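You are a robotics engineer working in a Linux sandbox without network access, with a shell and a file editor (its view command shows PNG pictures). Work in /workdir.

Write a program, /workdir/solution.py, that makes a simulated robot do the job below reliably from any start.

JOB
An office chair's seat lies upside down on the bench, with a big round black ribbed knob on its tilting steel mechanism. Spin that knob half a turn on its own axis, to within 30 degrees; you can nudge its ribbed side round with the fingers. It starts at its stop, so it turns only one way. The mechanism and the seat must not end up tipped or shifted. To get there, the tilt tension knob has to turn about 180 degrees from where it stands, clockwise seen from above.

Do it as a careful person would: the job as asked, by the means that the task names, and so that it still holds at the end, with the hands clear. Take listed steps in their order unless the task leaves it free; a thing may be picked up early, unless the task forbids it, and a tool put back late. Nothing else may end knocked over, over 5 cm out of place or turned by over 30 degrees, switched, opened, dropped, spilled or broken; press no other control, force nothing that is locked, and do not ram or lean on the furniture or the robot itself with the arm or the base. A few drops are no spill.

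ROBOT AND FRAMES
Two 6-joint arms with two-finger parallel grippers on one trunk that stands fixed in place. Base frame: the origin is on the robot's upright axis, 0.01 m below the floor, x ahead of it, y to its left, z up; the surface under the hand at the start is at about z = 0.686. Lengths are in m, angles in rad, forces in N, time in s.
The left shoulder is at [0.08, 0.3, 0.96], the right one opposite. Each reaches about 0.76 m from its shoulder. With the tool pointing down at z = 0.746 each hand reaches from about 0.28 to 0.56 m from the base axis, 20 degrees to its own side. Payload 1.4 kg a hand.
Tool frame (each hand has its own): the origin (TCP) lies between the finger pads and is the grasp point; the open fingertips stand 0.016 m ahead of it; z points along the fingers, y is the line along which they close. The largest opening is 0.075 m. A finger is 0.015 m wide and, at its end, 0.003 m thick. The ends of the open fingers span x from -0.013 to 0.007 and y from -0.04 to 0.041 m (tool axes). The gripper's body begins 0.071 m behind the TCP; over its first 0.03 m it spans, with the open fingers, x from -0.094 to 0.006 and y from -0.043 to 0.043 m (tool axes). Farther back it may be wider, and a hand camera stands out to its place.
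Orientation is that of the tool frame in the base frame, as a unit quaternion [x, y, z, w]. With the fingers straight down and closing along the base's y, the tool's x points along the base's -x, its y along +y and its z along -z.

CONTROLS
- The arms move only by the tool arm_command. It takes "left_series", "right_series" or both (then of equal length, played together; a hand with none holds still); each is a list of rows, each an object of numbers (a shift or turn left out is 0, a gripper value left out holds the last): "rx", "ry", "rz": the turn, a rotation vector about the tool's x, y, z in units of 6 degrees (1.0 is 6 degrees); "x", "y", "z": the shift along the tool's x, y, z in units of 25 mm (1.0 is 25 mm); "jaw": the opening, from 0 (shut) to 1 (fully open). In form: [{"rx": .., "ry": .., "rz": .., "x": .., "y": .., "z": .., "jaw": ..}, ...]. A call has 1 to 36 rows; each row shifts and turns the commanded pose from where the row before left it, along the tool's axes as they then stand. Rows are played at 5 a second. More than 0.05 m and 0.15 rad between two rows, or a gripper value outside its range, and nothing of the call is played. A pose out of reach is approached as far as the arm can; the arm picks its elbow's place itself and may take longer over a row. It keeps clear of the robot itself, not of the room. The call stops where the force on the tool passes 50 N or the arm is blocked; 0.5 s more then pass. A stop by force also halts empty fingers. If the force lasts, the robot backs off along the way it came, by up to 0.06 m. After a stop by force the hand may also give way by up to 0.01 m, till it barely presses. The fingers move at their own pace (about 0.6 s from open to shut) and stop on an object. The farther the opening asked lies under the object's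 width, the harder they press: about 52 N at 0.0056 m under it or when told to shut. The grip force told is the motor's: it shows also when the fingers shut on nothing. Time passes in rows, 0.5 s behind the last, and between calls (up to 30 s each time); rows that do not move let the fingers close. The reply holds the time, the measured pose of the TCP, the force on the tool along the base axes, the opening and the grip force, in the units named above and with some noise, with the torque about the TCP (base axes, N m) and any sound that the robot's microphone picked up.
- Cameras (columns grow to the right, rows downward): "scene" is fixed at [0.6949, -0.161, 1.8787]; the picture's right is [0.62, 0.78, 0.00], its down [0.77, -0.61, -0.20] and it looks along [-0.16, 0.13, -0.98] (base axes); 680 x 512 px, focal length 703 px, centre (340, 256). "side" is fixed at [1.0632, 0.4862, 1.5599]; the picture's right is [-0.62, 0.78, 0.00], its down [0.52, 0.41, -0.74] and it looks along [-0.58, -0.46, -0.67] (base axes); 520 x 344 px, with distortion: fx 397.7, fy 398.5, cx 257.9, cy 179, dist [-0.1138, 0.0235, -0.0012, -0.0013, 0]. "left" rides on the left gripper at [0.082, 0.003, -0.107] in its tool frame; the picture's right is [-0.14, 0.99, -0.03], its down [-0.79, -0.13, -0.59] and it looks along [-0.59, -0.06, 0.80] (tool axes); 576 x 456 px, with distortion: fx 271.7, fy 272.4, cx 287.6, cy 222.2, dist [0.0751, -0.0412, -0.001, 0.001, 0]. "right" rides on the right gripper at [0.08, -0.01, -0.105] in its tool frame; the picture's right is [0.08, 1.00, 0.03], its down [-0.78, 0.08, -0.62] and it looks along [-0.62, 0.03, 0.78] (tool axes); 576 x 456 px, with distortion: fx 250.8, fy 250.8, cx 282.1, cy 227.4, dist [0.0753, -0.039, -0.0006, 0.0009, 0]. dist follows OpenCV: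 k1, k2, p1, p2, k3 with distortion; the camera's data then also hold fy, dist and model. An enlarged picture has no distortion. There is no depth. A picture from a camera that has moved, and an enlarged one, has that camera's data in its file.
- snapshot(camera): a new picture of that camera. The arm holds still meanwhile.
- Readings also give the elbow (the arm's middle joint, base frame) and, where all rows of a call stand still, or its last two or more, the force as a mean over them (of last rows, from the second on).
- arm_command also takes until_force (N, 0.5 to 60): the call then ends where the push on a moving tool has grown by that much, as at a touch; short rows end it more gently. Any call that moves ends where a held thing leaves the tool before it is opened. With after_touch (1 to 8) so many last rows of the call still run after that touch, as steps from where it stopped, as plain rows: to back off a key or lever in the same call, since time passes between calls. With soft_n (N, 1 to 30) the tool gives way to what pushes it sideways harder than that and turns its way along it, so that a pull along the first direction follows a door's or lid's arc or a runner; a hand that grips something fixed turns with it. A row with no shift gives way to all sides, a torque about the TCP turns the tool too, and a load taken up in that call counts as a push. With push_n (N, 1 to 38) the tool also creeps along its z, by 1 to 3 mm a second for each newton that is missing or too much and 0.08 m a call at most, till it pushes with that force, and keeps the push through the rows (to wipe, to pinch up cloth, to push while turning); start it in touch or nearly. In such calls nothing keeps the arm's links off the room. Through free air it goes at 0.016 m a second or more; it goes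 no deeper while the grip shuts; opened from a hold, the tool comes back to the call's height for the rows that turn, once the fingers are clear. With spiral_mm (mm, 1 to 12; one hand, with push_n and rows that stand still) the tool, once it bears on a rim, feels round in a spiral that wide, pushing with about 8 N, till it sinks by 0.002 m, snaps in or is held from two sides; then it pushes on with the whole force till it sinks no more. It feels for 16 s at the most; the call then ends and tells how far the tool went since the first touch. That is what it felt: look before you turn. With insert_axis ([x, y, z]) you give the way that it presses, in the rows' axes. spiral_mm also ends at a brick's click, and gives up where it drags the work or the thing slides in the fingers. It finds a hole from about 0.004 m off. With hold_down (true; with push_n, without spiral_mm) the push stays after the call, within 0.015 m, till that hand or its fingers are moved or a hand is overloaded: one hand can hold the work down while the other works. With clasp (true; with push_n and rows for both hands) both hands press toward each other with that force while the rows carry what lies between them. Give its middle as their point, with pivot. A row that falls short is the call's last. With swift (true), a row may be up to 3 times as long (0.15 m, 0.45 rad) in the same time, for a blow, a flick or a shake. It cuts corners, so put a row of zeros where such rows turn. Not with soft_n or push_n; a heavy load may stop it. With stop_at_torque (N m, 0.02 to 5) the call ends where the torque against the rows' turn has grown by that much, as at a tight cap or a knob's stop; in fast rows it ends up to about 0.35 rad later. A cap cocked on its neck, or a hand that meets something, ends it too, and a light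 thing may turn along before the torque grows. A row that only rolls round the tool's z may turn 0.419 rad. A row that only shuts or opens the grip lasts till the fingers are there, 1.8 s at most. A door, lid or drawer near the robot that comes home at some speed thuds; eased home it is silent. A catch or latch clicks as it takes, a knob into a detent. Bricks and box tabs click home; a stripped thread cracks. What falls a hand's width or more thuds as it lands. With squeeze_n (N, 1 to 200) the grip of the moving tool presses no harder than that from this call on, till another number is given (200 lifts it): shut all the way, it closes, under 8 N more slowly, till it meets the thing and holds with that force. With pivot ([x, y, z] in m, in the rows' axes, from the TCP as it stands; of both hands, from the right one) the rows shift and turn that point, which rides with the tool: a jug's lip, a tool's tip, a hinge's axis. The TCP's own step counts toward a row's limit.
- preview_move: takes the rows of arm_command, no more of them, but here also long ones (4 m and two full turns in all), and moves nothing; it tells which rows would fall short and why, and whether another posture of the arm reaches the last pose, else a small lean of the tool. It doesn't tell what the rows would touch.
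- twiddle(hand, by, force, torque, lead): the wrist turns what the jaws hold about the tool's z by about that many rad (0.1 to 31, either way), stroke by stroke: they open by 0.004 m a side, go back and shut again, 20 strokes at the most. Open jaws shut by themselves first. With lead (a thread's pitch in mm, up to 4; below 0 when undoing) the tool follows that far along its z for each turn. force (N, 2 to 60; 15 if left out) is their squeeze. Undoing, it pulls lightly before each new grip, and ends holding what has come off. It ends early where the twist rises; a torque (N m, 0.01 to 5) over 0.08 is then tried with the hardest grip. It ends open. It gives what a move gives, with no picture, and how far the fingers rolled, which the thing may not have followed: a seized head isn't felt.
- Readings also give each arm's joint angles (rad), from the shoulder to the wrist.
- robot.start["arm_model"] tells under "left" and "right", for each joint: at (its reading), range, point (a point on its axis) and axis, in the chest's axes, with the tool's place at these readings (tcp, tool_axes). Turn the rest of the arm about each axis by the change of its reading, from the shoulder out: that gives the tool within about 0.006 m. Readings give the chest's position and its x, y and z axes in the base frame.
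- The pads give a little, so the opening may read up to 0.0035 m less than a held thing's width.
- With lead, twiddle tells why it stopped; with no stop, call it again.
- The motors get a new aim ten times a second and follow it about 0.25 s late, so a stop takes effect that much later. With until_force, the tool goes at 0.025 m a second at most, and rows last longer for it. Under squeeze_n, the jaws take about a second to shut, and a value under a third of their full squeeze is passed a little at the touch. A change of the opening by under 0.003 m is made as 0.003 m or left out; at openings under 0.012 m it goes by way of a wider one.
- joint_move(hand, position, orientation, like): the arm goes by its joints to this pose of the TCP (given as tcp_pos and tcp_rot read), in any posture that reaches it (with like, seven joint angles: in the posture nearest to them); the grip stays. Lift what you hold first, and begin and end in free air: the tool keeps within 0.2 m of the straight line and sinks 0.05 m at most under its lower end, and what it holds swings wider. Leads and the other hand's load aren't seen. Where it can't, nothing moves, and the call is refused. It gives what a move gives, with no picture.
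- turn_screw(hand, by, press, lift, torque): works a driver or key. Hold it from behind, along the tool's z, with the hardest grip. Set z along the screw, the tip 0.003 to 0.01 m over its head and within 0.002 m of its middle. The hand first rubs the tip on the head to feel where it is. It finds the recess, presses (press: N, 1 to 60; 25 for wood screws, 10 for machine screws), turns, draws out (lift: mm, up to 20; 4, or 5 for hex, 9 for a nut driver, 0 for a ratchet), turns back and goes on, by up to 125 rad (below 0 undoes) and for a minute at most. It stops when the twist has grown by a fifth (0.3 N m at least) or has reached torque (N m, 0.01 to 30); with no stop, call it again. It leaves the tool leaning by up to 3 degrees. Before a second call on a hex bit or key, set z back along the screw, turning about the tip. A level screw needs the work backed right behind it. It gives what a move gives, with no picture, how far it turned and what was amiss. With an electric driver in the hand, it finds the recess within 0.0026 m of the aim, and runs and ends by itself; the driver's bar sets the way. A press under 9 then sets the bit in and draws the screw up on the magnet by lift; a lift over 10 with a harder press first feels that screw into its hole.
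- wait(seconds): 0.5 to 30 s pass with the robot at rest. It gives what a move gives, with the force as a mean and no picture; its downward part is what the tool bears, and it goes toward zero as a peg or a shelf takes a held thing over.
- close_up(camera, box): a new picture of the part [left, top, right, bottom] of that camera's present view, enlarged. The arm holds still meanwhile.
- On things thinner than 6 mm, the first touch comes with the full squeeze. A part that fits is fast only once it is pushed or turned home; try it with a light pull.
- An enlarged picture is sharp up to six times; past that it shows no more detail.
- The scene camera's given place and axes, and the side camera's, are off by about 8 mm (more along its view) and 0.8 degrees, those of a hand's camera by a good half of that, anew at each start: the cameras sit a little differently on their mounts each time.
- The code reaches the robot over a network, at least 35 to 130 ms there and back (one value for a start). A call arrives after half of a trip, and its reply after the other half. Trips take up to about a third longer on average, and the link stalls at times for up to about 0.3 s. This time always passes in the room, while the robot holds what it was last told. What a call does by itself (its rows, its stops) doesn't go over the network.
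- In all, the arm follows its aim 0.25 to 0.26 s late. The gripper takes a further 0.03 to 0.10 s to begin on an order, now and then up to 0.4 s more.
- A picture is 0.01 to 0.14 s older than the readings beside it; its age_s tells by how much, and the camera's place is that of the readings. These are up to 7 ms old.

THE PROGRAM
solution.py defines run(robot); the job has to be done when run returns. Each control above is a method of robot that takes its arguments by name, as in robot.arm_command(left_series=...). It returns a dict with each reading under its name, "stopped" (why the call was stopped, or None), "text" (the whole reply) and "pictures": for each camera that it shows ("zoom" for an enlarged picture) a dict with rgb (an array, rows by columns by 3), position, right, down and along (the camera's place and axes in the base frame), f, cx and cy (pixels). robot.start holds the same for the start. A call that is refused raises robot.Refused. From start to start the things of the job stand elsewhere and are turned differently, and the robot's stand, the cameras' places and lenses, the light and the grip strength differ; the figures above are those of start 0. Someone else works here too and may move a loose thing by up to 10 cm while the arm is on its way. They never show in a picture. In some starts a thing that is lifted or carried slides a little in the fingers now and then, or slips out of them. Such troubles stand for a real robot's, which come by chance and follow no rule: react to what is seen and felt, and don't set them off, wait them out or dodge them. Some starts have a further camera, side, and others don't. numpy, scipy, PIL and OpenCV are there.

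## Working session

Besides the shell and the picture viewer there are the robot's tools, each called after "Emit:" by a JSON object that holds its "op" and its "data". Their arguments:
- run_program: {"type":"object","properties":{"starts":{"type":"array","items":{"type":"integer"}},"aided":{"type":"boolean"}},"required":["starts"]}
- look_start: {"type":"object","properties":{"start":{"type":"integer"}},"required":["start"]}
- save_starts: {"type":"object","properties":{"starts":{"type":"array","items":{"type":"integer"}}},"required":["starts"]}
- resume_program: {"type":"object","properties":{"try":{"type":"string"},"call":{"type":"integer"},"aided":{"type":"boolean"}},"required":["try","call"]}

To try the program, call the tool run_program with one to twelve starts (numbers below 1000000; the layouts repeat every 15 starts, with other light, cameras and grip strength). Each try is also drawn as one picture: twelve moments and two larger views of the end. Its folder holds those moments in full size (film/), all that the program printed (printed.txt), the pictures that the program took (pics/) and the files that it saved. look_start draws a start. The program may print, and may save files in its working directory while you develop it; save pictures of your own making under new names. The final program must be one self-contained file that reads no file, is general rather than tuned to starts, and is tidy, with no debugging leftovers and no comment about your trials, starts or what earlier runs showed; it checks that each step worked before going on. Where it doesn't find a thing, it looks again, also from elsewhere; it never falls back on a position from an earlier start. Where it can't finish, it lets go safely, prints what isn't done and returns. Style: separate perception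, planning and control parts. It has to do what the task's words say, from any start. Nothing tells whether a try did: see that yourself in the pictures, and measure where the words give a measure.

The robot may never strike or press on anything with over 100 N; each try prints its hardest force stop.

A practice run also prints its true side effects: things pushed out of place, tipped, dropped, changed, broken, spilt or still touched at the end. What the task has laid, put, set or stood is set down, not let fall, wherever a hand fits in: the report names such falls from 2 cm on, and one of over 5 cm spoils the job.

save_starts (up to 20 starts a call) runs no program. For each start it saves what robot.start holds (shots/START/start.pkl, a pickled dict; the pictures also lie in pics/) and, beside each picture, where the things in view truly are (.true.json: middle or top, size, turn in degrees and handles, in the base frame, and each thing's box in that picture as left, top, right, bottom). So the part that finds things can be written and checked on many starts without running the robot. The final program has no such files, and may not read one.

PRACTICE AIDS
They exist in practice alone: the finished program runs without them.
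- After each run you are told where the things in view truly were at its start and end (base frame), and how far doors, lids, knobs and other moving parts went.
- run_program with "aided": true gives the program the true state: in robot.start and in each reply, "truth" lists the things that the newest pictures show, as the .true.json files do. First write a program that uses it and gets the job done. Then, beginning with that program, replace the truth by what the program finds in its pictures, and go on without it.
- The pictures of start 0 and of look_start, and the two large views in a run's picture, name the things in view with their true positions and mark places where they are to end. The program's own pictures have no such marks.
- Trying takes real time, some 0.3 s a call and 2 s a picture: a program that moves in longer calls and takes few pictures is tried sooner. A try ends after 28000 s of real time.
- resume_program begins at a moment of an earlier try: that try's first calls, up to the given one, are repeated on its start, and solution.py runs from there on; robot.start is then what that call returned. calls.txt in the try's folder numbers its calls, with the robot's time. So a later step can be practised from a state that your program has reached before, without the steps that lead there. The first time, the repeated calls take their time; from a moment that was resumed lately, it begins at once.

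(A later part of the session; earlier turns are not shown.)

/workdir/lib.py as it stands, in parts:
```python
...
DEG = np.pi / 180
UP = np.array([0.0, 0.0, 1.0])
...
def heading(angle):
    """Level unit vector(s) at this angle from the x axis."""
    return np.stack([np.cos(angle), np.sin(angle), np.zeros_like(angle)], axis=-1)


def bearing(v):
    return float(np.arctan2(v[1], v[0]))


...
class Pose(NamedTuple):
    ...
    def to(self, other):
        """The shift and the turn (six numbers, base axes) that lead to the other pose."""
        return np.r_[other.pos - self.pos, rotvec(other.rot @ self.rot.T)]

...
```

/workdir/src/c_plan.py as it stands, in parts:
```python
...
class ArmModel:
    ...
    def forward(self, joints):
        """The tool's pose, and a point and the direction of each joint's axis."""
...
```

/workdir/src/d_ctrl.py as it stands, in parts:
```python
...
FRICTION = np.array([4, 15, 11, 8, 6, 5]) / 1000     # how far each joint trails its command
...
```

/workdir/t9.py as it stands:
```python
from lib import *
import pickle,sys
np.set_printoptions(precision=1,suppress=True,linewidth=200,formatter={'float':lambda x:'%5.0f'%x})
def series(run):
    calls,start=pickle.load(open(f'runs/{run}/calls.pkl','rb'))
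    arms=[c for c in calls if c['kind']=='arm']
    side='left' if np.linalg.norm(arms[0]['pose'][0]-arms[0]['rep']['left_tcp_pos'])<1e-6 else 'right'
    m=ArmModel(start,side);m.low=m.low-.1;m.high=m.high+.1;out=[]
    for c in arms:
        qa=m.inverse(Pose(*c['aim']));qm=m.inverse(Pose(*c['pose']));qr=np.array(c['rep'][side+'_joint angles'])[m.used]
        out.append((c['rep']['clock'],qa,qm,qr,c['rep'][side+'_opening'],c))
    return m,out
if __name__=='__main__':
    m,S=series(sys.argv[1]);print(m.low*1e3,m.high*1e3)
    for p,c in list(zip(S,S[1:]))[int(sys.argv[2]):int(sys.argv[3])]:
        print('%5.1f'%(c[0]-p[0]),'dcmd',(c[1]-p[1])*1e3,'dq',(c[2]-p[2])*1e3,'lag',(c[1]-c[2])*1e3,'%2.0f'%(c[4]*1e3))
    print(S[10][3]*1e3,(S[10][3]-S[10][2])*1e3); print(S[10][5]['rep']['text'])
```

```bash
cd /workdir && python3 t9.py 013_start0 0 90 2>&1 | cut -c1-170; 
```

```text
[-2683 -1636   -65 -1636   -65 -2159] [ 3119  2159  3154  1636  3207  2159]
  6.1 dcmd [   56   196  -666   104  -724 -1044] dq [   53   179  -650   104  -717 -1036] lag [    3    17   -16    -0    -7    -7] 75
 11.6 dcmd [   -5   417   -94  -149  -440  -357] dq [   -2   426  -111  -136  -434  -362] lag [    0     8     0   -13   -13    -2] 75
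  2.8 dcmd [   73    91   -55  -109    -6    87] dq [   69    88   -50  -125   -16    86] lag [    4    11    -5     4    -4    -1] 75
  1.9 dcmd [   57   -48    83  -151    42   121] dq [   57   -15    70  -135    30   110] lag [    5   -22     9   -13     8    10] 75
  1.8 dcmd [   56    94  -155    66    18    16] dq [   56    49  -116    32    15    27] lag [    5    24   -31    21    10     0] 75
  2.2 dcmd [    0     0    -0     0    -0     0] dq [    2    15   -19     4     9     2] lag [    2     9   -11    17     1    -1] 58
  3.2 dcmd [   23  -309   675  -862   172   551] dq [   22  -281   655  -835   172   533] lag [    4   -18     9   -10     1    16] 58
  1.1 dcmd [    0    -0     0     0     0     0] dq [    2    -3     8    -8     3    11] lag [    2   -15     0    -2    -2     5] 75
  3.2 dcmd [  -34   316  -676   848  -204  -548] dq [  -29   286  -658   824  -201  -535] lag [   -3    15   -18    22    -5    -8] 75
  2.1 dcmd [   -0    -0     0    -0     0     0] dq [    0     6   -12    10    -1    -2] lag [   -3     9    -6    12    -4    -6] 58
  3.3 dcmd [   23  -312   674  -849   191   547] dq [   22  -284   663  -856   179   535] lag [   -3   -19     6    19     7     6] 58
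  2.1 dcmd [   -0     0    -0     0    -0    -0] dq [    3     1     1    -3     1    -1] lag [   -5   -20     5    23     7     7] 75
  3.3 dcmd [  -33   328  -702   877  -202  -564] dq [  -34   289  -668   871  -190  -546] lag [   -4    19   -28    28    -6   -11] 75
  2.0 dcmd [    0    -0     0    -0    -0     0] dq [   -0    -2     5    -2     1     2] lag [   -4    21   -33    30    -7   -13] 59
  3.2 dcmd [   39  -332   692  -846   222   543] dq [   31  -288   645  -804   193   515] lag [    4   -24    14   -12    22    15] 59
  1.1 dcmd [    0    -0     0    -0     0     0] dq [    0    -4    14   -20     5    12] lag [    4   -19    -0     8    17     3] 75
  3.2 dcmd [  -33   330  -701   860  -199  -547] dq [  -24   289  -669   841  -169  -532] lag [   -5    22   -32    28   -12   -12] 75
  2.1 dcmd [    0    -0     0    -0     0     0] dq [    0    -6    13   -18    -6     7] lag [   -6    27   -45    46    -7   -19] 58
  3.3 dcmd [   32  -327   705  -883   188   566] dq [   25  -282   660  -850   172   540] lag [    2   -17    -1    13     9     7] 58
  1.0 dcmd [    0     0     0    -0     0    -0] dq [   -0     0    -2     4     2     2] lag [    2   -17     1     9     7     4] 75
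  3.3 dcmd [  -33   328  -701   869  -203  -556] dq [  -26   290  -666   843  -184  -534] lag [   -6    21   -34    35   -12   -17] 75
  2.1 dcmd [    0     0    -0    -0    -0     0] dq [   -1     6    -7     9    -8   -13] lag [   -4    14   -27    26    -4    -4] 58
  3.3 dcmd [   38  -336   688  -814   232   514] dq [   34  -292   645  -795   212   521] lag [    0   -29    16     7    16   -10] 58
  1.0 dcmd [   -0     0     0    -0    -0    -0] dq [    0    -8    21   -18     3     4] lag [    0   -22    -5    24    13   -14] 75
  3.2 dcmd [  -34   335  -707   852  -195  -534] dq [  -29   300  -689   856  -172  -541] lag [   -5    14   -23    20    -9    -7] 75
  2.0 dcmd [   -0     0    -0     0    -0     0] dq [    1    -2    13   -17     0     1] lag [   -5    16   -36    37   -10    -8] 58
  3.2 dcmd [   26  -327   724  -915   159   580] dq [   22  -289   692  -891   150   550] lag [   -1   -22    -3    13    -0    22] 58
  1.1 dcmd [    0     0     0    -0    -0     0] dq [   -1     1    -1    -3    -1    14] lag [   -1   -23    -2    16     1     8] 75
  3.2 dcmd [  -33   327  -700   873  -203  -561] dq [  -27   270  -631   819  -191  -530] lag [   -7    34   -71    70   -12   -23] 75
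  1.5 dcmd [   14    -5   -12    32    54   -19] dq [    7    15   -47    61    36   -30] lag [    0    14   -36    41     6   -12] 75
  1.5 dcmd [    7   -41    18   -14    10    13] dq [    6   -13    19   -11     9     2] lag [    1   -13   -37    37     7    -1] 75
  1.5 dcmd [   -7    33   -11     8     2    -5] dq [   -3     2   -10    -3     3     9] lag [   -3    18   -38    49     5   -15] 75
  2.4 dcmd [    0    -0    -0     0     0     0] dq [    0     6   -16    25     1   -12] lag [   -4    12   -22    24     4    -3] 58
  3.0 dcmd [   31  -326   689  -828   185   516] dq [   29  -292   659  -811   184   525] lag [   -1   -22     8     7     5   -12] 58
  1.1 dcmd [   -0    -0     0     0    -0    -0] dq [   -1     1     3    -3    -1    -1] lag [   -0   -23     6     9     6   -11] 75
  3.2 dcmd [  -34   330  -695   837  -193  -525] dq [  -26   295  -663   813  -176  -523] lag [   -8    11   -27    34   -12   -13] 75
  1.1 dcmd [   -1    14   -27    19    -3    -0] dq [   -1    10   -17     3    -5     3] lag [   -8    16   -36    50   -10   -16] 75
  1.2 dcmd [    1     7   -19    17    15    -3] dq [    1     8   -22    27     8    -5] lag [   -8    15   -33    40    -4   -14] 75
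  1.3 dcmd [    1   -23     5    -5    -9     2] dq [   -1    -2     9    -7    -6     0] lag [   -6    -7   -37    43    -7   -12] 75
  2.1 dcmd [    0     0    -0     0     0     0] dq [   -0   -10    12    -2     3    -3] lag [   -6     3   -48    44   -10    -9] 58
  3.3 dcmd [   30  -324   727  -863   183   533] dq [   28  -294   672  -824   171   518] lag [   -3   -26     6     6     2     6] 58
  1.0 dcmd [   -0    -0    -0     0    -0    -0] dq [    0    -1     2    -1     3     0] lag [   -3   -25     4     7    -1     6] 75
  3.2 dcmd [  -34   343  -721   856  -194  -532] dq [  -31   299  -671   808  -189  -512] lag [   -6    19   -46    55    -7   -14] 75
  1.3 dcmd [  -11   -20    51   -42   -45    19] dq [  -10    -4    37   -26   -42     9] lag [   -7     3   -32    39   -10    -4] 75
  1.2 dcmd [    1     4    -7   -17   -11    14] dq [    0    -3    19   -35    -5    23] lag [   -7    10   -57    57   -16   -13] 75
  1.5 dcmd [   14   -18    -6    31    58   -32] dq [    9     0   -26    48    39   -30] lag [   -1    -9   -38    40     3   -16] 75
  1.9 dcmd [   -0    -0     0     0    -0    -0] dq [    1     3   -11     7     4    -7] lag [   -2   -12   -26    33    -1    -9] 59
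  3.3 dcmd [   31  -314   706  -862   187   544] dq [   28  -296   672  -830   192   533] lag [    1   -30     8     2    -5     3] 59
  1.0 dcmd [    0    -0     0    -0    -0     0] dq [    0    -0     6   -12    -1     8] lag [    1   -29     1    14    -4    -5] 75
  3.2 dcmd [  -34   321  -680   838  -197  -534] dq [  -25   275  -640   801  -188  -522] lag [   -8    17   -39    51   -14   -17] 75
  1.2 dcmd [   -2    25   -55    46     6   -12] dq [   -2     8   -17    20    -0    -7] lag [   -8    34   -78    77    -8   -22] 75
  1.1 dcmd [    2    -7    14    -8    19     0] dq [    0    10   -18    12     6    -7] lag [   -7    17   -46    57     5   -15] 75
  1.5 dcmd [    4   -43    25   -18     5    -0] dq [    2   -24    33   -20     8    -3] lag [   -4    -2   -54    58     2   -12] 75
  2.2 dcmd [    0     0    -0    -0     0     0] dq [   -1     0   -19    25     1    -0] lag [   -3    -2   -35    33     1   -12] 58
  3.2 dcmd [   32  -297   696  -853   171   542] dq [   26  -281   659  -835   166   534] lag [    2   -19     2    14     7    -4] 58
  1.0 dcmd [   -0     0    -0     0    -0    -0] dq [    2    -0     0    -1    -0    -1] lag [    1   -18     2    15     7    -2] 75
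  3.3 dcmd [  -34   321  -681   835  -197  -531] dq [  -25   295  -654   811  -181  -520] lag [   -8     8   -25    39    -9   -14] 75
  1.1 dcmd [   -5    12   -16    12    -7    -5] dq [   -4    -5    12   -14    -5     2] lag [   -9    25   -53    65   -10   -21] 75
  1.1 dcmd [   -1     6   -12     8    -2    -2] dq [   -0     3    -5     5     1    -3] lag [  -10    28   -60    68   -13   -20] 75
  1.2 dcmd [    1    -0     0    -1    -0     2] dq [    0     0     0     0     0     0] lag [   -9    27   -59    67   -13   -18] 75
  2.1 dcmd [   -0    -0     0     0     0     0] dq [   -4    12   -17    17   -10    -6] lag [   -6    15   -42    50    -3   -13] 57
  2.2 dcmd [   16  -204   397  -434    73   251] dq [   12  -165   358  -413    60   248] lag [   -1   -24    -4    29    10   -10] 57
  1.1 dcmd [    0    -0     0    -0     0    -0] dq [    1    -3     8    -1    11    -3] lag [   -2   -21   -12    30    -2    -7] 75
  2.2 dcmd [  -15   199  -387   427   -68  -251] dq [   -9   155  -342   390   -60  -236] lag [   -8    22   -57    67    -9   -22] 75
  1.1 dcmd [   -1     5   -10    12    10    -4] dq [   -1     3    -4     6     1    -1] lag [   -8    24   -63    74    -1   -24] 75
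  1.1 dcmd [    1    -1    -3     6    13    -3] dq [    1    16   -42    46     9   -19] lag [   -8     8   -24    33     3    -8] 75
  1.4 dcmd [    1   -27    -3     5     1    -0] dq [    0   -10    24   -15     3     3] lag [   -7    -9   -50    52     1   -12] 75
  1.1 dcmd [   -0     0     0    -0     0     0] dq [   -0     4    -9     8    -1    -4] lag [   -7   -13   -42    44     2    -9] 75
  3.9 dcmd [ -177  -161   191   153   -42  -188] dq [ -174  -172   204   139   -37  -181] lag [  -10    -2   -55    57    -3   -15] 75
  4.7 dcmd [ -145 -1224   822   328   791   539] dq [ -139 -1248   819   334   787   536] lag [  -16    22   -52    51     1   -12] 75
[  227  1215   749   777   438 -1169] [    0    -1     4    -2     1     2]
clock: 48.0
left_tcp_pos: [0.3974, 0.3039, 0.8849]
left_tcp_rot: [0.0, 1.0, 0.006, 0.001]
left_contact_force: [-0.2, 1.0, -0.7]
left_mean force: [-0.01, -0.06, -0.12]
left_torque: [0.0, 0.02, -0.01]
left_opening: 0.0749
left_grip_force: 0.0
left_joint angles: [-0.005, 0.468, 0.0, 1.627, 1.045, 1.583, -0.005]
left_elbow: [0.199, 0.301, 1.1959]
right_tcp_pos: [0.5876, -0.0416, 0.8408]
right_tcp_rot: [0.614, -0.564, -0.392, -0.389]
right_contact_force: [0.8, 1.1, 1.1]
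right_mean force: [-2.4, 0.07, 0.55]
right_torque: [-0.08, -0.05, -0.08]
right_opening: 0.0581
right_grip_force: 21.1
right_joint angles: [0.227, 1.215, 0.0, 0.749, 0.777, 0.438, -1.169]
right_elbow: [0.3211, -0.2402, 1.0521]
right joints allow a turn about the tool's z of: [0.349, -0.873]
chest position: [0.0, -0.0001, 0.96]
chest axes: [[1.0, 0.0, 0.0], [0.0, 1.0, 0.0], [0.0, 0.0, 1.0]]
```

```bash
cd /workdir && python3 summ2.py 'runs/013*'; grep -v "^    ribs" runs/013_start0/log.txt | cut -c1-150 | sed -n 18,50p;  echo ...; tail -32 runs/013_start0/log.txt | cut -c1-150
```

```text
013_start0    n11 calls71 open/s 58.2±0.4 grip 21 Tz 0.05/0.20 F 13 s 1.003>0.997 err [ 1.4  0.3 -5.4] [4.4 2.8 9.6] look ['0.45'] close 0.38 ribs 0.53
013_start9    n11 calls60 open/s 58.2±0.5 grip 17 Tz 0.14/0.22 F 19 s 1.003>1.001 err [-0.1 -0.4 -1.8] [6.5 2.8 6.8] look ['0.38'] close 0.46 ribs 0.70
013_start10   n10 calls51 open/s 58.2±0.5 grip 21 Tz 0.08/0.14 F 13 s 1.038>0.999 err [1.7 1.4 0.1] [5.  3.8 2.6] look ['0.42'] close 0.42 ribs 0.62
013_start11   n10 calls55 open/s 58.4±0.6 grip 18 Tz 0.06/0.11 F 12 s 0.992>1.001 err [ 1.6  2.8 -2.8] [6.2 6.4 8.5] look ['0.47'] close 0.33 ribs 0.53
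013_start12   n10 calls70 open/s 58.3±0.5 grip 20 Tz 0.08/0.12 F 10 s 1.034>1.000 err [ 0.3 -0.9 -5.3] [ 5.6  3.7 11.6] look ['0.41'] close 0.47 ribs 0.72
013_start13   n10 calls74 open/s 58.4±0.4 grip 20 Tz 0.11/0.24 F 15 s 0.995>1.000 err [ 1.8 -1.6 -3. ] [ 5.7  9.2 14.8] look ['0.44', '0.39'] close 0.42 ribs 0.64
    close 0.55 [585.7 -40.0 842.4] yaw 151.3 s 1.003 [ 0.6 -1.9] TCP back/side/up [62.0 -4.6  6.0]
t34 rows 4     lag [ 1.7  2.3  8.7] [-0.2 -1.0 -0.1] F [-4.4 -0.1 -1.0] Tz 0.02 open 74.9 0.2   KNOB 0.0 d[ 0.0  0.0  0.0] LIFT d[ 0.0  0.0  0.0]
    close 0.50 [585.9 -39.6 842.4] yaw 151.2 s 1.003 [-0.1 -2.3] TCP back/side/up [34.0  1.9 -4.5]
t36 rows 4     lag [-0.5  1.4 -6.5] [-0.7  0.7  0.0] F [-13.6  -2.0   1.9] Tz -0.02 open 74.9 0.1   KNOB 0.0 d[ 0.0  0.0  0.0] LIFT d[ 0.0  0.0  0.0]
    close 0.47 [586.4 -38.7 842.0] yaw 151.9 s 1.003 [ 1.0 -1.8] TCP back/side/up [ 3.9  1.7  1.0]
t38 rows 1 jaw lag [-2.2  0.8 -2.8] [-0.3  0.8  0.2] F [ 0.0 -0.3 -0.1] Tz -0.47 open 58.1 21.4   KNOB -0.0 d[ 0.0  0.0  0.0] LIFT d[-1.0  0.0  0.0]
t42 rows 13     lag [-0.3  2.4  8.2] [ 0.5 -0.3 -0.2] F [ 6.1  1.2 -2.3] Tz 0.0 open 58.1 21.5   KNOB 17.1 d[ 0.0  0.0  0.0] LIFT d[-1.0  0.0  0.0]
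t43 rows 1 jaw lag [ 1.0  1.6  8.4] [ 0.4 -0.6  0.1] F [ 4.2 -0.3 -1.1] Tz 0.11 open 74.9 0.0   KNOB 17.1 d[ 0.0  0.0  0.0] LIFT d[-1.0  0.0  0.0]
t46 rows 13     lag [-1.1 -1.5 -3.5] [ 0.0  0.7  0.1] F [-12.5  -0.6   1.5] Tz -0.04 open 74.9 0.0   KNOB 17.1 d[ 0.0  0.0  0.0] LIFT d[-1.0  0.0  0.0
    close 0.48 [587.7 -43.0 841.3] yaw 150.8 s 1.001 [ 1.4 -1.7] TCP back/side/up [-1.1  0.1 -0.5]
t48 rows 1 jaw lag [-1.1 -1.8 -3.5] [ 0.0  0.6  0.0] F [ 0.8  1.1  1.1] Tz -0.08 open 58.1 21.1   KNOB 17.1 d[ 0.0  0.0  0.0] LIFT d[-1.0  0.0  0.0]
t51 rows 13     lag [-0.9 -2.5  5.5] [-0.3  0.6 -0.6] F [12.0  2.9 -3.4] Tz 0.2 open 58.1 21.3   KNOB 33.8 d[ 0.0  0.0  0.0] LIFT d[-1.0  0.0  0.0]
t53 rows 1 jaw lag [-0.4 -3.8  6.2] [-0.3  0.7 -0.7] F [ 0.3 -0.7 -0.2] Tz 0.02 open 74.9 0.0   KNOB 33.8 d[ 0.0  0.0  0.0] LIFT d[-1.0  0.0  0.0]
t57 rows 13     lag [-0.2 -1.7 -2.5] [ 0.1  0.5  0.1] F [-2.4 -0.2  0.8] Tz -0.03 open 74.9 0.0   KNOB 33.8 d[ 0.0  0.0  0.0] LIFT d[-1.0  0.0  0.0]
    close 0.43 [587.7 -42.2 841.4] yaw 151.5 s 1.000 [ 0.2 -2.0] TCP back/side/up [ 3.9 -0.1 -2.3]
t59 rows 1 jaw lag [ 0.2 -1.3 -2.1] [ 0.2  0.4  0.2] F [-5.2 -0.3  1.0] Tz 0.01 open 58.9 19.3   KNOB 33.8 d[ 0.0  0.0  0.0] LIFT d[-1.0  0.0  0.0]
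t62 rows 13     lag [ 1.5  0.5  7.9] [-0.3 -0.6 -1.0] F [ 5.6  0.1 -1.9] Tz 0.07 open 58.9 19.3   KNOB 50.7 d[ 0.0  0.0  0.0] LIFT d[-1.0  0.0  0.0]
t63 rows 1 jaw lag [ 1.8  0.8  8.3] [-0.4 -0.6 -0.6] F [ 4.5  0.3 -2.2] Tz 0.07 open 74.9 0.0   KNOB 50.7 d[ 0.0  0.0  0.0] LIFT d[-1.0  0.0  0.0]
t66 rows 13     lag [ 0.1 -1.8 -2.2] [ 0.5  0.5  0.2] F [-9.0 -0.2  0.4] Tz 0.0 open 74.9 0.0   KNOB 50.7 d[ 0.0  0.0  0.0] LIFT d[-1.0  0.0  0.0]
    close 0.41 [587.7 -40.9 841.9] yaw 151.8 s 1.003 [ 1.1 -1.7] TCP back/side/up [ 4.3  0.4 -2.8]
t68 rows 1 jaw lag [-0.1 -2.8 -3.0] [ 0.1  0.7  0.2] F [ 1.0  0.4  1.9] Tz -0.09 open 58.1 21.0   KNOB 50.7 d[ 0.0  0.0  0.0] LIFT d[-1.0  0.0  0.0]
t72 rows 13     lag [ 0.6  0.1  7.5] [-0.2 -0.0 -0.4] F [ 6.3  0.6 -1.4] Tz 0.02 open 58.1 20.3   KNOB 67.9 d[ 0.0  0.0  0.0] LIFT d[-1.0  0.0  0.0]
t73 rows 1 jaw lag [ 0.5  0.4  7.7] [-0.1 -0.2 -0.3] F [ 3.6  0.5 -1.0] Tz 0.06 open 74.9 0.0   KNOB 67.9 d[ 0.0  0.0  0.0] LIFT d[-1.0  0.0  0.0]
t76 rows 13     lag [-0.2 -2.2 -1.6] [ 0.4  0.5  0.3] F [-9.4 -0.3  0.4] Tz -0.05 open 74.9 0.1   KNOB 67.9 d[ 0.0  0.0  0.0] LIFT d[-1.0  0.0  0.0]
    close 0.41 [587.6 -42.6 841.3] yaw 151.5 s 1.001 [-1.1 -2.2] TCP back/side/up [ 0.8 -0.3 -2.5]
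t78 rows 1 jaw lag [ 0.2 -2.0 -0.7] [ 0.1  0.6 -0.1] F [-1.8 -0.9  0.5] Tz 0.01 open 58.1 21.4   KNOB 67.9 d[ 0.0  0.0  0.0] LIFT d[ 0.0  0.0  0.0]
t81 rows 13     lag [ 0.2 -2.2  8.6] [-0.7 -1.0 -0.5] F [ 7.5  1.8 -2.3] Tz 0.07 open 58.1 21.1   KNOB 86.0 d[ 0.0  0.0  0.0] LIFT d[ 0.0  0.0  0.0]
t82 rows 1 jaw lag [ 2.2 -1.4  9.7] [-0.7 -0.9 -0.2] F [ 6.0  1.3 -0.9] Tz 0.09 open 74.9 0.0   KNOB 86.1 d[ 0.0  0.0  0.0] LIFT d[ 0.0  0.0  0.0]
t86 rows 13     lag [ 0.1 -1.6 -0.8] [ 0.4  0.4  0.1] F [-8.6 -0.6  1.0] Tz -0.08 open 74.9 0.0   KNOB 86.1 d[ 0.0  0.0  0.0] LIFT d[ 0.0  0.0  0.0]
    close 0.42 [587.6 -41.6 841.7] yaw 151.3 s 1.000 [ 1.4 -1.7] TCP back/side/up [ 4.2  0.5 -4.1]
t88 rows 1 jaw lag [-0.2 -2.1  0.9] [ 0.3  0.7  0.1] F [ 6.7 -0.5  1.2] Tz -0.05 open 58.5 21.2   KNOB 86.1 d[ 0.0  0.0  0.0] LIFT d[-1.0  0.0  0.0]
t91 rows 13     lag [  0.8   0.1  11.5] [ 0.5  0.5 -0.5] F [ 7.0  0.3 -2.5] Tz 0.08 open 58.5 21.8   KNOB 103.1 d[ 0.0  0.0  0.0] LIFT d[-1.0  0.0  0.
t92 rows 1 jaw lag [ 0.8 -0.0 11.3] [ 0.2 -0.1 -0.2] F [ 6.3  1.3 -1.5] Tz 0.05 open 74.9 0.1   KNOB 103.1 d[ 0.0  0.0  0.0] LIFT d[-1.0  0.0  0.0]
...
    close 0.47 [586.1 -40.3 842.4] yaw 151.1 s 1.001 [-0.9 -2.5] TCP back/side/up [ 3.2 -1.1 -5.0]
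    ribs -3.4 clarity 0.62 (before: 137.9)
t142 rows 1 jaw lag [ 3.0 -1.5  9.8] [ 0.0 -0.8  0.1] F [ 5.5 -0.9 -0.2] Tz -0.08 open 58.5 20.7   KNOB 156.7 d[ 0.0  0.0  0.0] LIFT d[-1.0  0.0  0.0]
t145 rows 13     lag [-0.3  0.4  7.3] [-0.3 -0.4 -0.1] F [ 0.5 -1.4  0.5] Tz -0.02 open 58.5 20.7   KNOB 174.9 d[ 0.0  0.0  0.0] LIFT d[-1.0  0.0  0.0
t146 rows 1 jaw lag [ 0.1 -0.5  7.3] [-0.2 -0.3 -0.2] F [ 2.0 -0.1 -0.5] Tz 0.06 open 74.9 0.1   KNOB 174.9 d[ 0.0  0.0  0.0] LIFT d[-1.0  0.0  0.0]
t149 rows 13     lag [-0.3 -4.1  2.1] [ 0.2  0.6  0.0] F [-9.3 -0.4  0.6] Tz -0.03 open 74.9 0.1   KNOB 174.9 d[ 0.0  0.0  0.0] LIFT d[-1.0  0.0  0.0]
    close 0.40 [587.0 -42.2 841.1] yaw 151.2 s 1.002 [-0.6 -2.2] TCP back/side/up [-1.4  0.7 -5.4]
t150 rows 1     lag [-0.7 -4.5  0.2] [ 0.1  1.1  0.2] F [ 6.5  0.7  0.4] Tz -0.01 open 74.9 0.0   KNOB 174.9 d[ 0.0  0.0  0.0] LIFT d[-1.0  0.0  0.0]
    close 0.38 [587.4 -42.5 841.0] yaw 151.1 s 1.002 [-0.6 -2.1] TCP back/side/up [-0.1 -0.2 -4.6]
t152 rows 1     lag [-0.3 -4.6  0.7] [ 0.2  1.1  0.2] F [-6.1 -0.1  0.8] Tz -0.02 open 74.9 0.1   KNOB 174.9 d[ 0.0  0.0  0.0] LIFT d[-1.0  0.0  0.0]
    close 0.39 [587.2 -42.1 841.2] yaw 151.4 s 1.002 [-0.6 -2.1] TCP back/side/up [ 0.5 -0.1 -5.5]
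t153 rows 1     lag [-0.4 -4.2  0.9] [ 0.3  1.2  0.2] F [-6.6  0.0  0.7] Tz -0.01 open 74.9 0.1   KNOB 174.9 d[ 0.0  0.0  0.0] LIFT d[-1.0  0.0  0.0]
    close 0.38 [587.3 -42.0 841.1] yaw 151.2 s 1.002 [-0.8 -2.3] TCP back/side/up [ 0.6 -0.1 -5.4]
    ribs 5.7 clarity 0.58 (before: 154.1)
t155 rows 1 jaw lag [-0.1 -3.0  2.2] [-0.1  0.7  0.0] F [-4.5 -1.1  2.6] Tz -0.19 open 57.4 21.7   KNOB 174.8 d[ 0.0  0.0  0.0] LIFT d[-1.0  0.0  0.0]
t157 rows 8     lag [ 0.6 -1.8 11.2] [-0.5 -0.5 -0.2] F [ 8.1  0.7 -0.6] Tz -0.05 open 57.4 21.8   KNOB 181.8 d[ 0.0  0.0  0.0] LIFT d[-1.0  0.0  0.0]
t158 rows 1 jaw lag [ 1.2 -1.0 13.1] [ 0.1 -0.5  0.1] F [ 4.3  0.6 -0.7] Tz -0.01 open 74.9 0.2   KNOB 181.9 d[ 0.0  0.0  0.0] LIFT d[-1.0  0.0  0.0]
t160 rows 8     lag [ 0.1 -4.1  2.5] [ 0.1  0.8  0.3] F [-2.6 -0.1  0.7] Tz -0.05 open 74.9 0.1   KNOB 181.9 d[ 0.0  0.0  0.0] LIFT d[-1.0  0.0  0.0]
    close 0.41 [587.4 -42.7 840.6] yaw 151.5 s 0.997 [-1.0 -2.2] TCP back/side/up [-0.2  0.4 -6.6]
t161 rows 1     lag [ 0.5 -4.9  1.8] [-0.4  0.7  0.1] F [-9.7 -0.4  1.3] Tz -0.02 open 74.9 0.0   KNOB 181.9 d[ 0.0  0.0  0.0] LIFT d[-1.0  0.0  0.0]
    close 0.41 [587.3 -42.8 840.7] yaw 151.6 s 0.997 [-1.4 -2.3] TCP back/side/up [ 0.1  0.4 -7.2]
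t162 rows 1     lag [ 0.8 -4.9  0.8] [-0.3  0.5 -0.3] F [-9.7  0.3  0.2] Tz -0.02 open 74.9 0.1   KNOB 181.9 d[ 0.0  0.0  0.0] LIFT d[-1.0  0.0  0.0]
    close 0.43 [587.1 -42.6 840.6] yaw 151.8 s 0.997 [-1.7 -2.3] TCP back/side/up [ 1.0  0.1 -6.7]
t164 rows 2     lag [ 4.6 -3.2 17.3] [ 0.1 -1.0 -0.1] F [-5.3  0.7 -0.8] Tz 0.01 open 74.9 0.0   KNOB 181.9 d[ 0.0  0.0  0.0] LIFT d[-1.0  0.0  0.0]
    close 0.43 [586.9 -42.5 841.5] yaw 151.7 s 0.997 [-1.4 -2.4] TCP back/side/up [ 1.5  1.2 -8.8]
    ribs -1.4 clarity 0.66 (before: 175.0)
t165 rows 1 jaw lag [ 4.6 -3.2 17.1] [ 0.0 -1.1 -0.2] F [-0.9  0.3 -1.5] Tz 0.02 open 74.9 0.2   KNOB 181.9 d[ 0.0  0.0  0.0] LIFT d[-1.0  0.0  0.0]
t169 rows 15     lag [ 4.1 -4.8 15.0] [ 0.1 -0.7 -0.2] F [-6.6  2.5 -0.4] Tz -0.03 open 74.9 0.1   KNOB 181.9 d[ 0.0  0.0  0.0] LIFT d[-1.0  0.0  0.0]
    close 0.48 [585.9 -43.2 843.9] yaw 150.5 s 0.997 [ 1.2 -2.0] TCP back/side/up [ 95.1   4.6  22.1]
    ribs 0.7 clarity 0.72 (before: 182.1)
t174 rows 18     lag [-0.7 -4.6  7.4] [-0.1  1.0 -0.4] F [-0.2  0.3 -0.3] Tz 0.05 open 74.9 0.0   KNOB 181.9 d[ 0.0  0.0  0.0] LIFT d[-1.0  0.0  0.0]
    above 0.51 [593.9 -44.7 840.9] yaw 151.1 s 1.009 [-0.0 -0.0] 
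```

```bash
cd /workdir && python3 t9.py 013_start13 0 90 2>&1 | cut -c1-170 | head -66 | tail -48; grep -n "close" runs/013_start13/log.txt | cut -c1-120 | sed -n 12,32p
```

```text
  3.6 dcmd [  -40   373  -791   815  -233  -455] dq [  -31   359  -843   848  -223  -443] lag [   -7   -21    60   -33    -9    -2] 75
  2.2 dcmd [    0    -0     0    -0     0     0] dq [   -0    -9    48   -39     4    -2] lag [   -7   -12    13     6   -13    -0] 56
  3.4 dcmd [   43  -375   786  -796   244   443] dq [   37  -349   782  -800   232   453] lag [   -0   -38    16    11    -1   -10] 56
  1.9 dcmd [    0    -0     0    -0     0     0] dq [    2     1    -0     1     2     1] lag [   -2   -39    16    10    -4   -11] 75
  3.2 dcmd [  -40   381  -805   817  -231  -450] dq [  -37   325  -768   797  -224  -446] lag [   -5    16   -21    30   -11   -14] 75
  2.2 dcmd [    0     0    -0     0     0     0] dq [   -0    38   -59    44    -2   -10] lag [   -5   -22    39   -14    -9    -4] 56
  3.3 dcmd [   38  -380   806  -822   225   456] dq [   34  -366   828  -845   211   459] lag [   -0   -37    17     9     4    -6] 56
  1.4 dcmd [   -0     0    -0     0     0    -0] dq [   -1     2    -2     3    -2    -1] lag [    1   -38    18     6     7    -5] 75
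  3.3 dcmd [  -40   380  -804   818  -232  -453] dq [  -34   355  -820   835  -218  -450] lag [   -5   -13    34   -11    -7    -8] 75
  2.2 dcmd [   -0     0    -0     0    -0    -0] dq [    0   -15    50   -33     9    -6] lag [   -6     2   -16    22   -16    -2] 57
  3.3 dcmd [   39  -379   810  -831   226   462] dq [   34  -336   771  -811   209   457] lag [   -0   -41    22     2     2     3] 57
  1.4 dcmd [    0     0    -0    -0     0     0] dq [   -0    -0     4    -4     3     2] lag [   -0   -41    18     6    -1     1] 75
  3.3 dcmd [  -40   371  -787   811  -234  -455] dq [  -34   351  -827   838  -225  -439] lag [   -6   -21    58   -20   -10   -15] 75
  2.2 dcmd [   -0    -0     0    -0    -0    -0] dq [   -1     9     1     0    -5   -10] lag [   -5   -30    58   -20    -5    -5] 56
  3.2 dcmd [   42  -371   776  -790   243   443] dq [   37  -360   805  -810   220   444] lag [    0   -41    29     0    19    -6] 56
  1.5 dcmd [    0     0    -0    -0     0     0] dq [   -2     3    -5     5    -3    -2] lag [    2   -44    33    -5    22    -4] 75
  3.4 dcmd [  -40   393  -830   831  -232  -452] dq [  -32   355  -811   808  -195  -441] lag [   -6    -5    14    18   -15   -15] 75
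  1.3 dcmd [   -0    -3   -24    13    -2     2] dq [   -1    -9   -20    13    -3    -3] lag [   -6     0    10    18   -13   -10] 75
  1.3 dcmd [   10   -67   125   -67    22    -5] dq [    4   -44   116   -49     8    -4] lag [   -1   -23    19    -0     1   -11] 75
  2.1 dcmd [    0     0    -0    -0     0     0] dq [   -0    16   -46    38    -4    -7] lag [   -1   -39    65   -38     5    -4] 56
  3.3 dcmd [   38  -328   740  -791   219   458] dq [   32  -347   785  -810   212   452] lag [    6   -21    20   -19    11     2] 56
  1.1 dcmd [    0     0    -0     0     0     0] dq [    1     0     2   -21     6     1] lag [    5   -21    19     2     5     1] 75
  3.3 dcmd [  -41   365  -774   798  -233  -446] dq [  -29   387  -842   832  -213  -431] lag [   -7   -43    86   -32   -15   -14] 75
  1.6 dcmd [  -15   -52   101   -89   -47    28] dq [  -17   -57   139  -110   -52    11] lag [   -6   -39    49   -11    -9     3] 75
  2.2 dcmd [   -0    -0    -0     0    -0     0] dq [    0    10   -27    28    -1    -5] lag [   -6   -49    76   -39    -8     8] 57
  3.3 dcmd [   48  -312   672  -707   273   412] dq [   41  -322   716  -742   239   428] lag [    1   -39    32    -4    25    -8] 57
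  1.9 dcmd [    0    -0     0    -0     0     0] dq [   -3     1    -0    -0    -3     1] lag [    4   -40    32    -4    28    -9] 75
  3.3 dcmd [  -40   373  -792   813  -231  -452] dq [  -29   373  -832   831  -190  -443] lag [   -8   -39    72   -22   -12   -18] 75
  1.1 dcmd [    1   -48    73   -41    -0     3] dq [    0   -29    86   -41    -4   -11] lag [   -6   -58    59   -22    -8    -4] 75
  1.4 dcmd [   -1    22   -77    36    -5    13] dq [   -2     0   -99    46    -8     5] lag [   -6   -37    82   -32    -6     4] 75
  1.3 dcmd [    9   -60   150  -101    -4    10] dq [    5   -45   194  -122     1    17] lag [   -1   -52    38   -11   -10    -3] 75
  1.2 dcmd [    0    -0     0    -0     0     0] dq [   -0     3     2     4    -1    -2] lag [   -1   -55    35   -15    -9    -1] 75
  3.9 dcmd [ -171  -139    97   252   -44  -250] dq [ -164  -167   134   212   -40  -232] lag [   -8   -27    -2    25   -12   -19] 75
  5.0 dcmd [ -108 -1391  1008   416   773   381] dq [ -101 -1419  1028   403   756   366] lag [  -14     2   -22    37     5    -4] 75
 10.9 dcmd [    0     0    -0     0     0     0] dq [    0     0     0     0     0     0] lag [  -14     2   -22    37     5    -4] 75
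  3.4 dcmd [  116   839  -633  -303  -382  -184] dq [  102   827  -627  -282  -363  -176] lag [   -1    14   -29    16   -14   -12] 75
 10.8 dcmd [   23   340   158  -615  -334    75] dq [   23   350   123  -614  -332    69] lag [   -1     4     6    15   -16    -6] 75
  2.6 dcmd [   44   249  -431   292   -27  -144] dq [   42   256  -438   300   -30  -145] lag [    1    -3    13     6   -13    -6] 75
  1.8 dcmd [   47    27     9  -120    23   107] dq [   48    35    -3  -106     3    95] lag [   -0   -12    25    -8     7     6] 75
  1.5 dcmd [   -6   -29     5   -13     1     2] dq [   -2   -16    36   -44     7    16] lag [   -5   -25    -6    23     1    -7] 75
  1.3 dcmd [   -1    28   -50    46    -4   -17] dq [   -1    11   -76    58     0   -20] lag [   -5    -8    20    11    -3    -4] 75
  1.1 dcmd [   -0    -5     3    21    11    -4] dq [   -1    -2     5    20     3    -1] lag [   -5   -11    17    13     5    -7] 75
  1.9 dcmd [   57   164  -298   124   -14    25] dq [   51   180  -345   152    -2    23] lag [    1   -27    64   -15    -7    -5] 75
  1.5 dcmd [   -3   -64    99   -74    -6    13] dq [   -1   -56   140   -96    -3    10] lag [   -0   -35    23     7   -10    -2] 75
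  1.4 dcmd [    7    50   -79    64    30   -26] dq [    5    23   -45    38    19   -15] lag [    2    -8   -11    32     1   -13] 75
  1.3 dcmd [   -9   -39    54   -37   -23    20] dq [   -4   -13    24   -16   -12    12] lag [   -4   -34    19    12   -11    -5] 75
  2.4 dcmd [   -0     0    -0     0     0     0] dq [   -1   -22    10    -2    -7    12] lag [   -2   -12     9    14    -4   -17] 56
  3.2 dcmd [   34  -316   717  -784   222   447] dq [   29  -295   689  -760   193   436] lag [    2   -33    38   -10    26    -6] 56
66:    close 0.49 [628.9 -67.1 799.8] yaw 147.0 s 0.967 [-2.0  1.7] TCP back/side/up [ 1.5 -2.4 -4.2]
68:    close 0.47 [626.5 -67.0 799.6] yaw 147.4 s 0.967 [-2.5  1.4] TCP back/side/up [ 1.3 -7.6  7.3]
70:    close 0.53 [627.6 -63.8 800.2] yaw 147.7 s 0.967 [-2.2  1.2] TCP back/side/up [ 4.3 -0.0 -2.7]
76:    close 0.48 [627.0 -67.8 798.2] yaw 146.9 s 0.966 [ 0.3  1.6] TCP back/side/up [-2.7 -2.2 -4.2]
78:    close 0.53 [628.8 -67.8 800.0] yaw 146.6 s 0.966 [-2.1  1.1] TCP back/side/up [ 1.5 -1.1 -3.9]
84:    close 0.42 [625.5 -67.6 796.2] yaw 147.2 s 0.969 [-2.1  1.7] TCP back/side/up [ 0.9 -4.3 -3.8]
86:    close 0.50 [629.2 -67.0 800.1] yaw 147.3 s 0.969 [-1.8  1.1] TCP back/side/up [  2.2   3.6 -14.8]
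88:    close 0.49 [626.2 -65.3 800.4] yaw 147.1 s 0.969 [-1.4  0.7] TCP back/side/up [ 1.8 -9.2 14.4]
90:    close 0.50 [629.0 -63.8 800.9] yaw 147.3 s 0.969 [-1.6  1.0] TCP back/side/up [  3.0   4.5 -14.2]
108:    close 0.58 [623.6 -67.2 799.2] yaw 146.5 s 0.964 [-2.1  1.6] TCP back/side/up [ 89.4   4.4  21.3]
111:    close 0.56 [625.6 -66.4 799.9] yaw 147.4 s 0.964 [-1.5  1.3] TCP back/side/up [ 59.5   0.0   1.2]
113:    close 0.54 [626.3 -65.4 798.6] yaw 147.3 s 0.964 [-1.5  0.9] TCP back/side/up [31.5  3.3 -9.3]
115:    close 0.54 [627.0 -66.6 799.4] yaw 147.6 s 0.964 [-1.8  1.2] TCP back/side/up [ 31.6   1.5 -10.2]
117:    close 0.51 [627.1 -67.2 799.4] yaw 147.8 s 0.964 [-2.1  1.5] TCP back/side/up [30.3 -5.3  3.4]
119:    close 0.51 [627.2 -66.6 799.3] yaw 148.0 s 0.964 [-1.8  1.5] TCP back/side/up [32.7 -1.3  1.1]
121:    close 0.48 [625.7 -64.6 799.2] yaw 147.5 s 0.964 [-1.3  1.3] TCP back/side/up [ 2.5 -4.2 -1.8]
123:    close 0.50 [626.9 -65.3 799.5] yaw 147.4 s 0.964 [-2.4  1.1] TCP back/side/up [ 2.4 -0.8 -7.3]
125:    close 0.50 [626.5 -64.9 799.1] yaw 147.6 s 0.964 [-1.7  1.2] TCP back/side/up [  2.0  -0.9 -10.6]
127:    close 0.49 [627.4 -66.9 800.0] yaw 147.3 s 0.964 [-1.1  1.3] TCP back/side/up [ 1.4  0.4 -8.8]
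133:    close 0.50 [627.4 -67.9 798.9] yaw 146.9 s 0.966 [-2.7  0.8] TCP back/side/up [-0.8 -3.4 -4.1]
135:    close 0.48 [626.9 -65.8 799.8] yaw 147.2 s 0.966 [-1.7  1.0] TCP back/side/up [ 2.8  0.4 -8.7]
```

```bash
cd /workdir && cat > t16.py <<'E'
from t9 import *
np.set_printoptions(formatter={'float':lambda x:'%5.1f'%x})
for run in sys.argv[1:]:
    m,S=series(run);print(run)
    for i,(p,c) in enumerate(zip(S,S[1:])):
        d=c[1]-p[1]
        if p[4]>.072 and c[4]>.072 and S[i-1][4]<.072 and i>2:
            def drift(c,sg):
                true=m.forward(c[2]+FRICTION*sg)[0];e=true.to(Pose(*c[5]['aim']));R=c[5]['aim'][1];out=-heading(bearing(R[:,2]));B=np.array([out,np.cross(out,UP),UP])
                return np.r_[B@e[:3]*1e3,B@e[3:]/DEG]
            print('%3d'%i,'fwd',drift(p,-np.sign(d)),'ret',drift(c,np.sign(d)))
E
python3 t16.py 013_start0 013_start12 013_start13 013_start10 013_start9
```

```text
013_start0
  8 fwd [ -0.4  -1.5   3.4   0.1  -0.4   0.2] ret [ -0.3   1.0   1.1  -0.3   0.1   0.1]
 12 fwd [  5.2  -1.6   1.2  -1.0   0.6  -0.6] ret [  0.0  -0.0   2.2  -0.1   0.1   0.1]
 16 fwd [  0.1  -2.6   3.3   0.3   0.4  -0.4] ret [  0.1  -0.3   2.4  -0.0  -0.3   0.2]
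 20 fwd [  0.8  -1.4   2.6  -0.2   0.1  -0.1] ret [  0.5   0.1   3.1   0.0  -0.2   0.3]
 24 fwd [  2.1  -3.5   4.6   0.6   0.5  -0.1] ret [ -0.1  -0.4   3.9   0.1  -0.2   0.1]
 28 fwd [  1.2  -1.7   6.2  -0.4  -0.1  -0.1] ret [  1.0  -0.8   5.1  -0.3  -0.1   0.4]
 35 fwd [  2.0  -2.1   4.3   0.7   0.1   0.1] ret [  1.8  -0.2   6.1  -0.0  -0.2   0.1]
 42 fwd [  2.2  -2.3   6.7  -0.1  -0.3  -0.1] ret [  1.1   0.7   6.3  -0.4   0.1   0.2]
 49 fwd [  0.3  -1.1   9.3   0.4  -0.4   0.5] ret [  1.6   0.6   6.3  -0.4  -0.2   0.3]
 56 fwd [  1.8  -1.2   2.3  -0.1   0.3  -0.0] ret [  2.4   0.3   6.8  -0.2  -0.0   0.0]
 63 fwd [  2.5  -1.7   8.3   0.0  -0.2   0.2] ret [  2.4  -0.1   7.1  -0.3   0.1   0.3]
013_start12
  9 fwd [ -1.3   2.4   1.0   0.1   0.2   0.5] ret [  0.1   0.6   1.3   0.1  -0.1   0.3]
 14 fwd [  2.5  -0.8   3.4   0.0   0.2   0.1] ret [  1.8   0.6   2.9  -0.1   0.1   0.3]
 18 fwd [  3.8  -1.1   4.4   0.5   0.1   0.1] ret [  0.8   0.8   3.3  -0.0  -0.1  -0.0]
 22 fwd [  2.1  -2.8   7.2   0.5  -0.2   0.4] ret [  3.0   1.9   3.1  -0.0  -0.2   0.2]
 29 fwd [  1.8  -1.8   7.1   0.4  -0.2  -0.1] ret [  2.4   2.2   3.9  -0.2  -0.2  -0.0]
 36 fwd [  0.9   0.4   6.8   1.4  -0.2   0.3] ret [  2.6   1.6   5.3   0.1  -0.4   0.1]
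 41 fwd [  3.7  -1.5   2.8   0.6   0.3  -0.7] ret [  3.4   1.3   5.8   0.2  -0.1   0.0]
 48 fwd [  3.9  -1.6   5.8   0.2   0.3  -0.9] ret [  4.1   2.3   6.7   0.0   0.0   0.3]
 55 fwd [  3.6  -1.8   8.4   1.1  -0.2   0.2] ret [  4.0   2.0   6.5   0.2  -0.2   0.1]
 62 fwd [  6.2  -1.8   4.3   1.4   0.4  -0.6] ret [  4.5   1.7   8.4   0.2   0.1   0.2]
013_start13
  8 fwd [ -1.6   0.8   1.1  -0.1   0.3  -0.4] ret [ -0.2   0.1   1.9   0.1  -0.4   0.0]
 13 fwd [  1.9  -2.2   1.3   1.2   0.9  -0.0] ret [ -0.1   0.1   1.0   0.0  -0.3   0.2]
 17 fwd [ -1.1  -1.8  11.5   0.3  -0.6   0.0] ret [  1.4   0.3   1.0   0.1  -0.2  -0.1]
 21 fwd [  2.3  -1.6  10.7   0.6  -0.3   0.5] ret [  0.6   1.8   1.6  -0.4  -0.0   0.3]
 25 fwd [  1.8  -1.6   9.3   0.6  -0.0   0.0] ret [  0.9   0.2   3.3   0.2  -0.1   0.0]
 29 fwd [  1.4  -0.8  11.2   0.2  -0.4   0.2] ret [  1.5   1.8   1.1   0.2  -0.1   0.3]
 33 fwd [  3.1  -1.7   7.5   0.9   0.4  -0.6] ret [  1.3   2.6   4.3  -0.4  -0.2   0.4]
 39 fwd [  1.2   2.5  -0.4  -0.3   0.4   0.2] ret [  1.6   1.6   6.4   0.4  -0.4   0.3]
 44 fwd [  2.9  -1.7   4.9   1.2   0.7  -0.6] ret [  1.8   0.7   7.8   0.6  -0.3   0.3]
 66 fwd [  3.9  -0.4   0.2   0.8   0.9  -0.7] ret [  2.5   3.3   5.3  -0.3  -0.2   0.2]
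013_start10
 10 fwd [  4.6   0.2   7.5   0.6   0.2   0.5] ret [ -0.3   0.2  -0.1  -0.1  -0.1   0.1]
 14 fwd [  2.4  -0.2  -0.8   0.1   0.7   0.3] ret [  0.1  -0.7  -0.1   0.1  -0.2   0.1]
 18 fwd [  2.6  -1.1   1.5  -0.0   0.3  -0.5] ret [  0.2  -1.4  -0.3   0.2  -0.1   0.2]
 22 fwd [  3.6  -0.8   2.7  -0.5   0.7   0.1] ret [ -0.3  -0.7  -1.5  -0.1  -0.3   0.3]
 26 fwd [  1.8  -1.5   3.3   0.7   0.3   0.2] ret [  0.1  -1.2  -0.2  -0.1  -0.2   0.0]
 30 fwd [  2.4  -1.4   7.1   0.3  -0.0   0.5] ret [ -0.1  -2.1   0.2  -0.1   0.0   0.4]
 34 fwd [  2.0  -2.0   5.0   0.0  -0.1   0.1] ret [  0.4  -2.3   0.7  -0.0  -0.1   0.1]
 38 fwd [  0.7   0.2   2.2  -0.0   0.2   0.1] ret [  1.5  -2.5  -0.1   0.0  -0.1   0.1]
 42 fwd [  2.7  -1.5   2.4  -0.2   0.4   0.2] ret [  1.1  -1.5  -0.1   0.0  -0.0   0.2]
 46 fwd [  4.1  -1.7   3.1  -0.7   0.3  -0.1] ret [  1.0  -2.3   1.2   0.1  -0.4   0.4]
013_start9
  8 fwd [ -0.6   0.5   1.9   0.1   0.1  -0.3] ret [  0.4  -0.3  -0.7   0.2   0.2   0.3]
 12 fwd [  3.0  -2.0   3.1   0.1   0.5  -1.0] ret [  0.1   0.3  -0.1   0.3   0.1   0.3]
 16 fwd [  2.0  -0.7   4.9   0.2   0.1  -0.3] ret [  1.4   0.7  -0.2   0.1  -0.1   0.5]
 20 fwd [  1.5  -0.7   2.6  -0.1  -0.0  -0.1] ret [  1.6   0.8   0.8   0.1   0.0   0.4]
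 24 fwd [  2.9  -2.1   3.2   0.0   0.1  -0.3] ret [  2.1   0.2   0.1   0.0  -0.0   0.4]
 28 fwd [  1.9  -1.7   4.3   0.6  -0.3  -0.4] ret [  2.5   1.9   1.4  -0.1  -0.1   0.4]
 32 fwd [  4.2  -1.2   5.0   0.6   0.2  -0.3] ret [  3.8   1.3   0.7   0.1  -0.2   0.2]
 36 fwd [  4.7   1.1   8.7   0.2  -0.1   0.2] ret [  3.5   1.8  -0.4  -0.2   0.1   0.4]
 43 fwd [  3.6  -1.0   5.6   0.7  -0.3  -0.3] ret [  4.4   0.3   0.4  -0.0   0.1   0.3]
 47 fwd [  5.2  -0.2   6.0   0.1  -0.0   0.0] ret [  5.8   1.0   0.9  -0.1  -0.2   0.1]
 52 fwd [  4.4  -1.2   2.2   0.1   0.1  -0.1] ret [  5.6   0.2   1.8  -0.2  -0.2   0.4]
```

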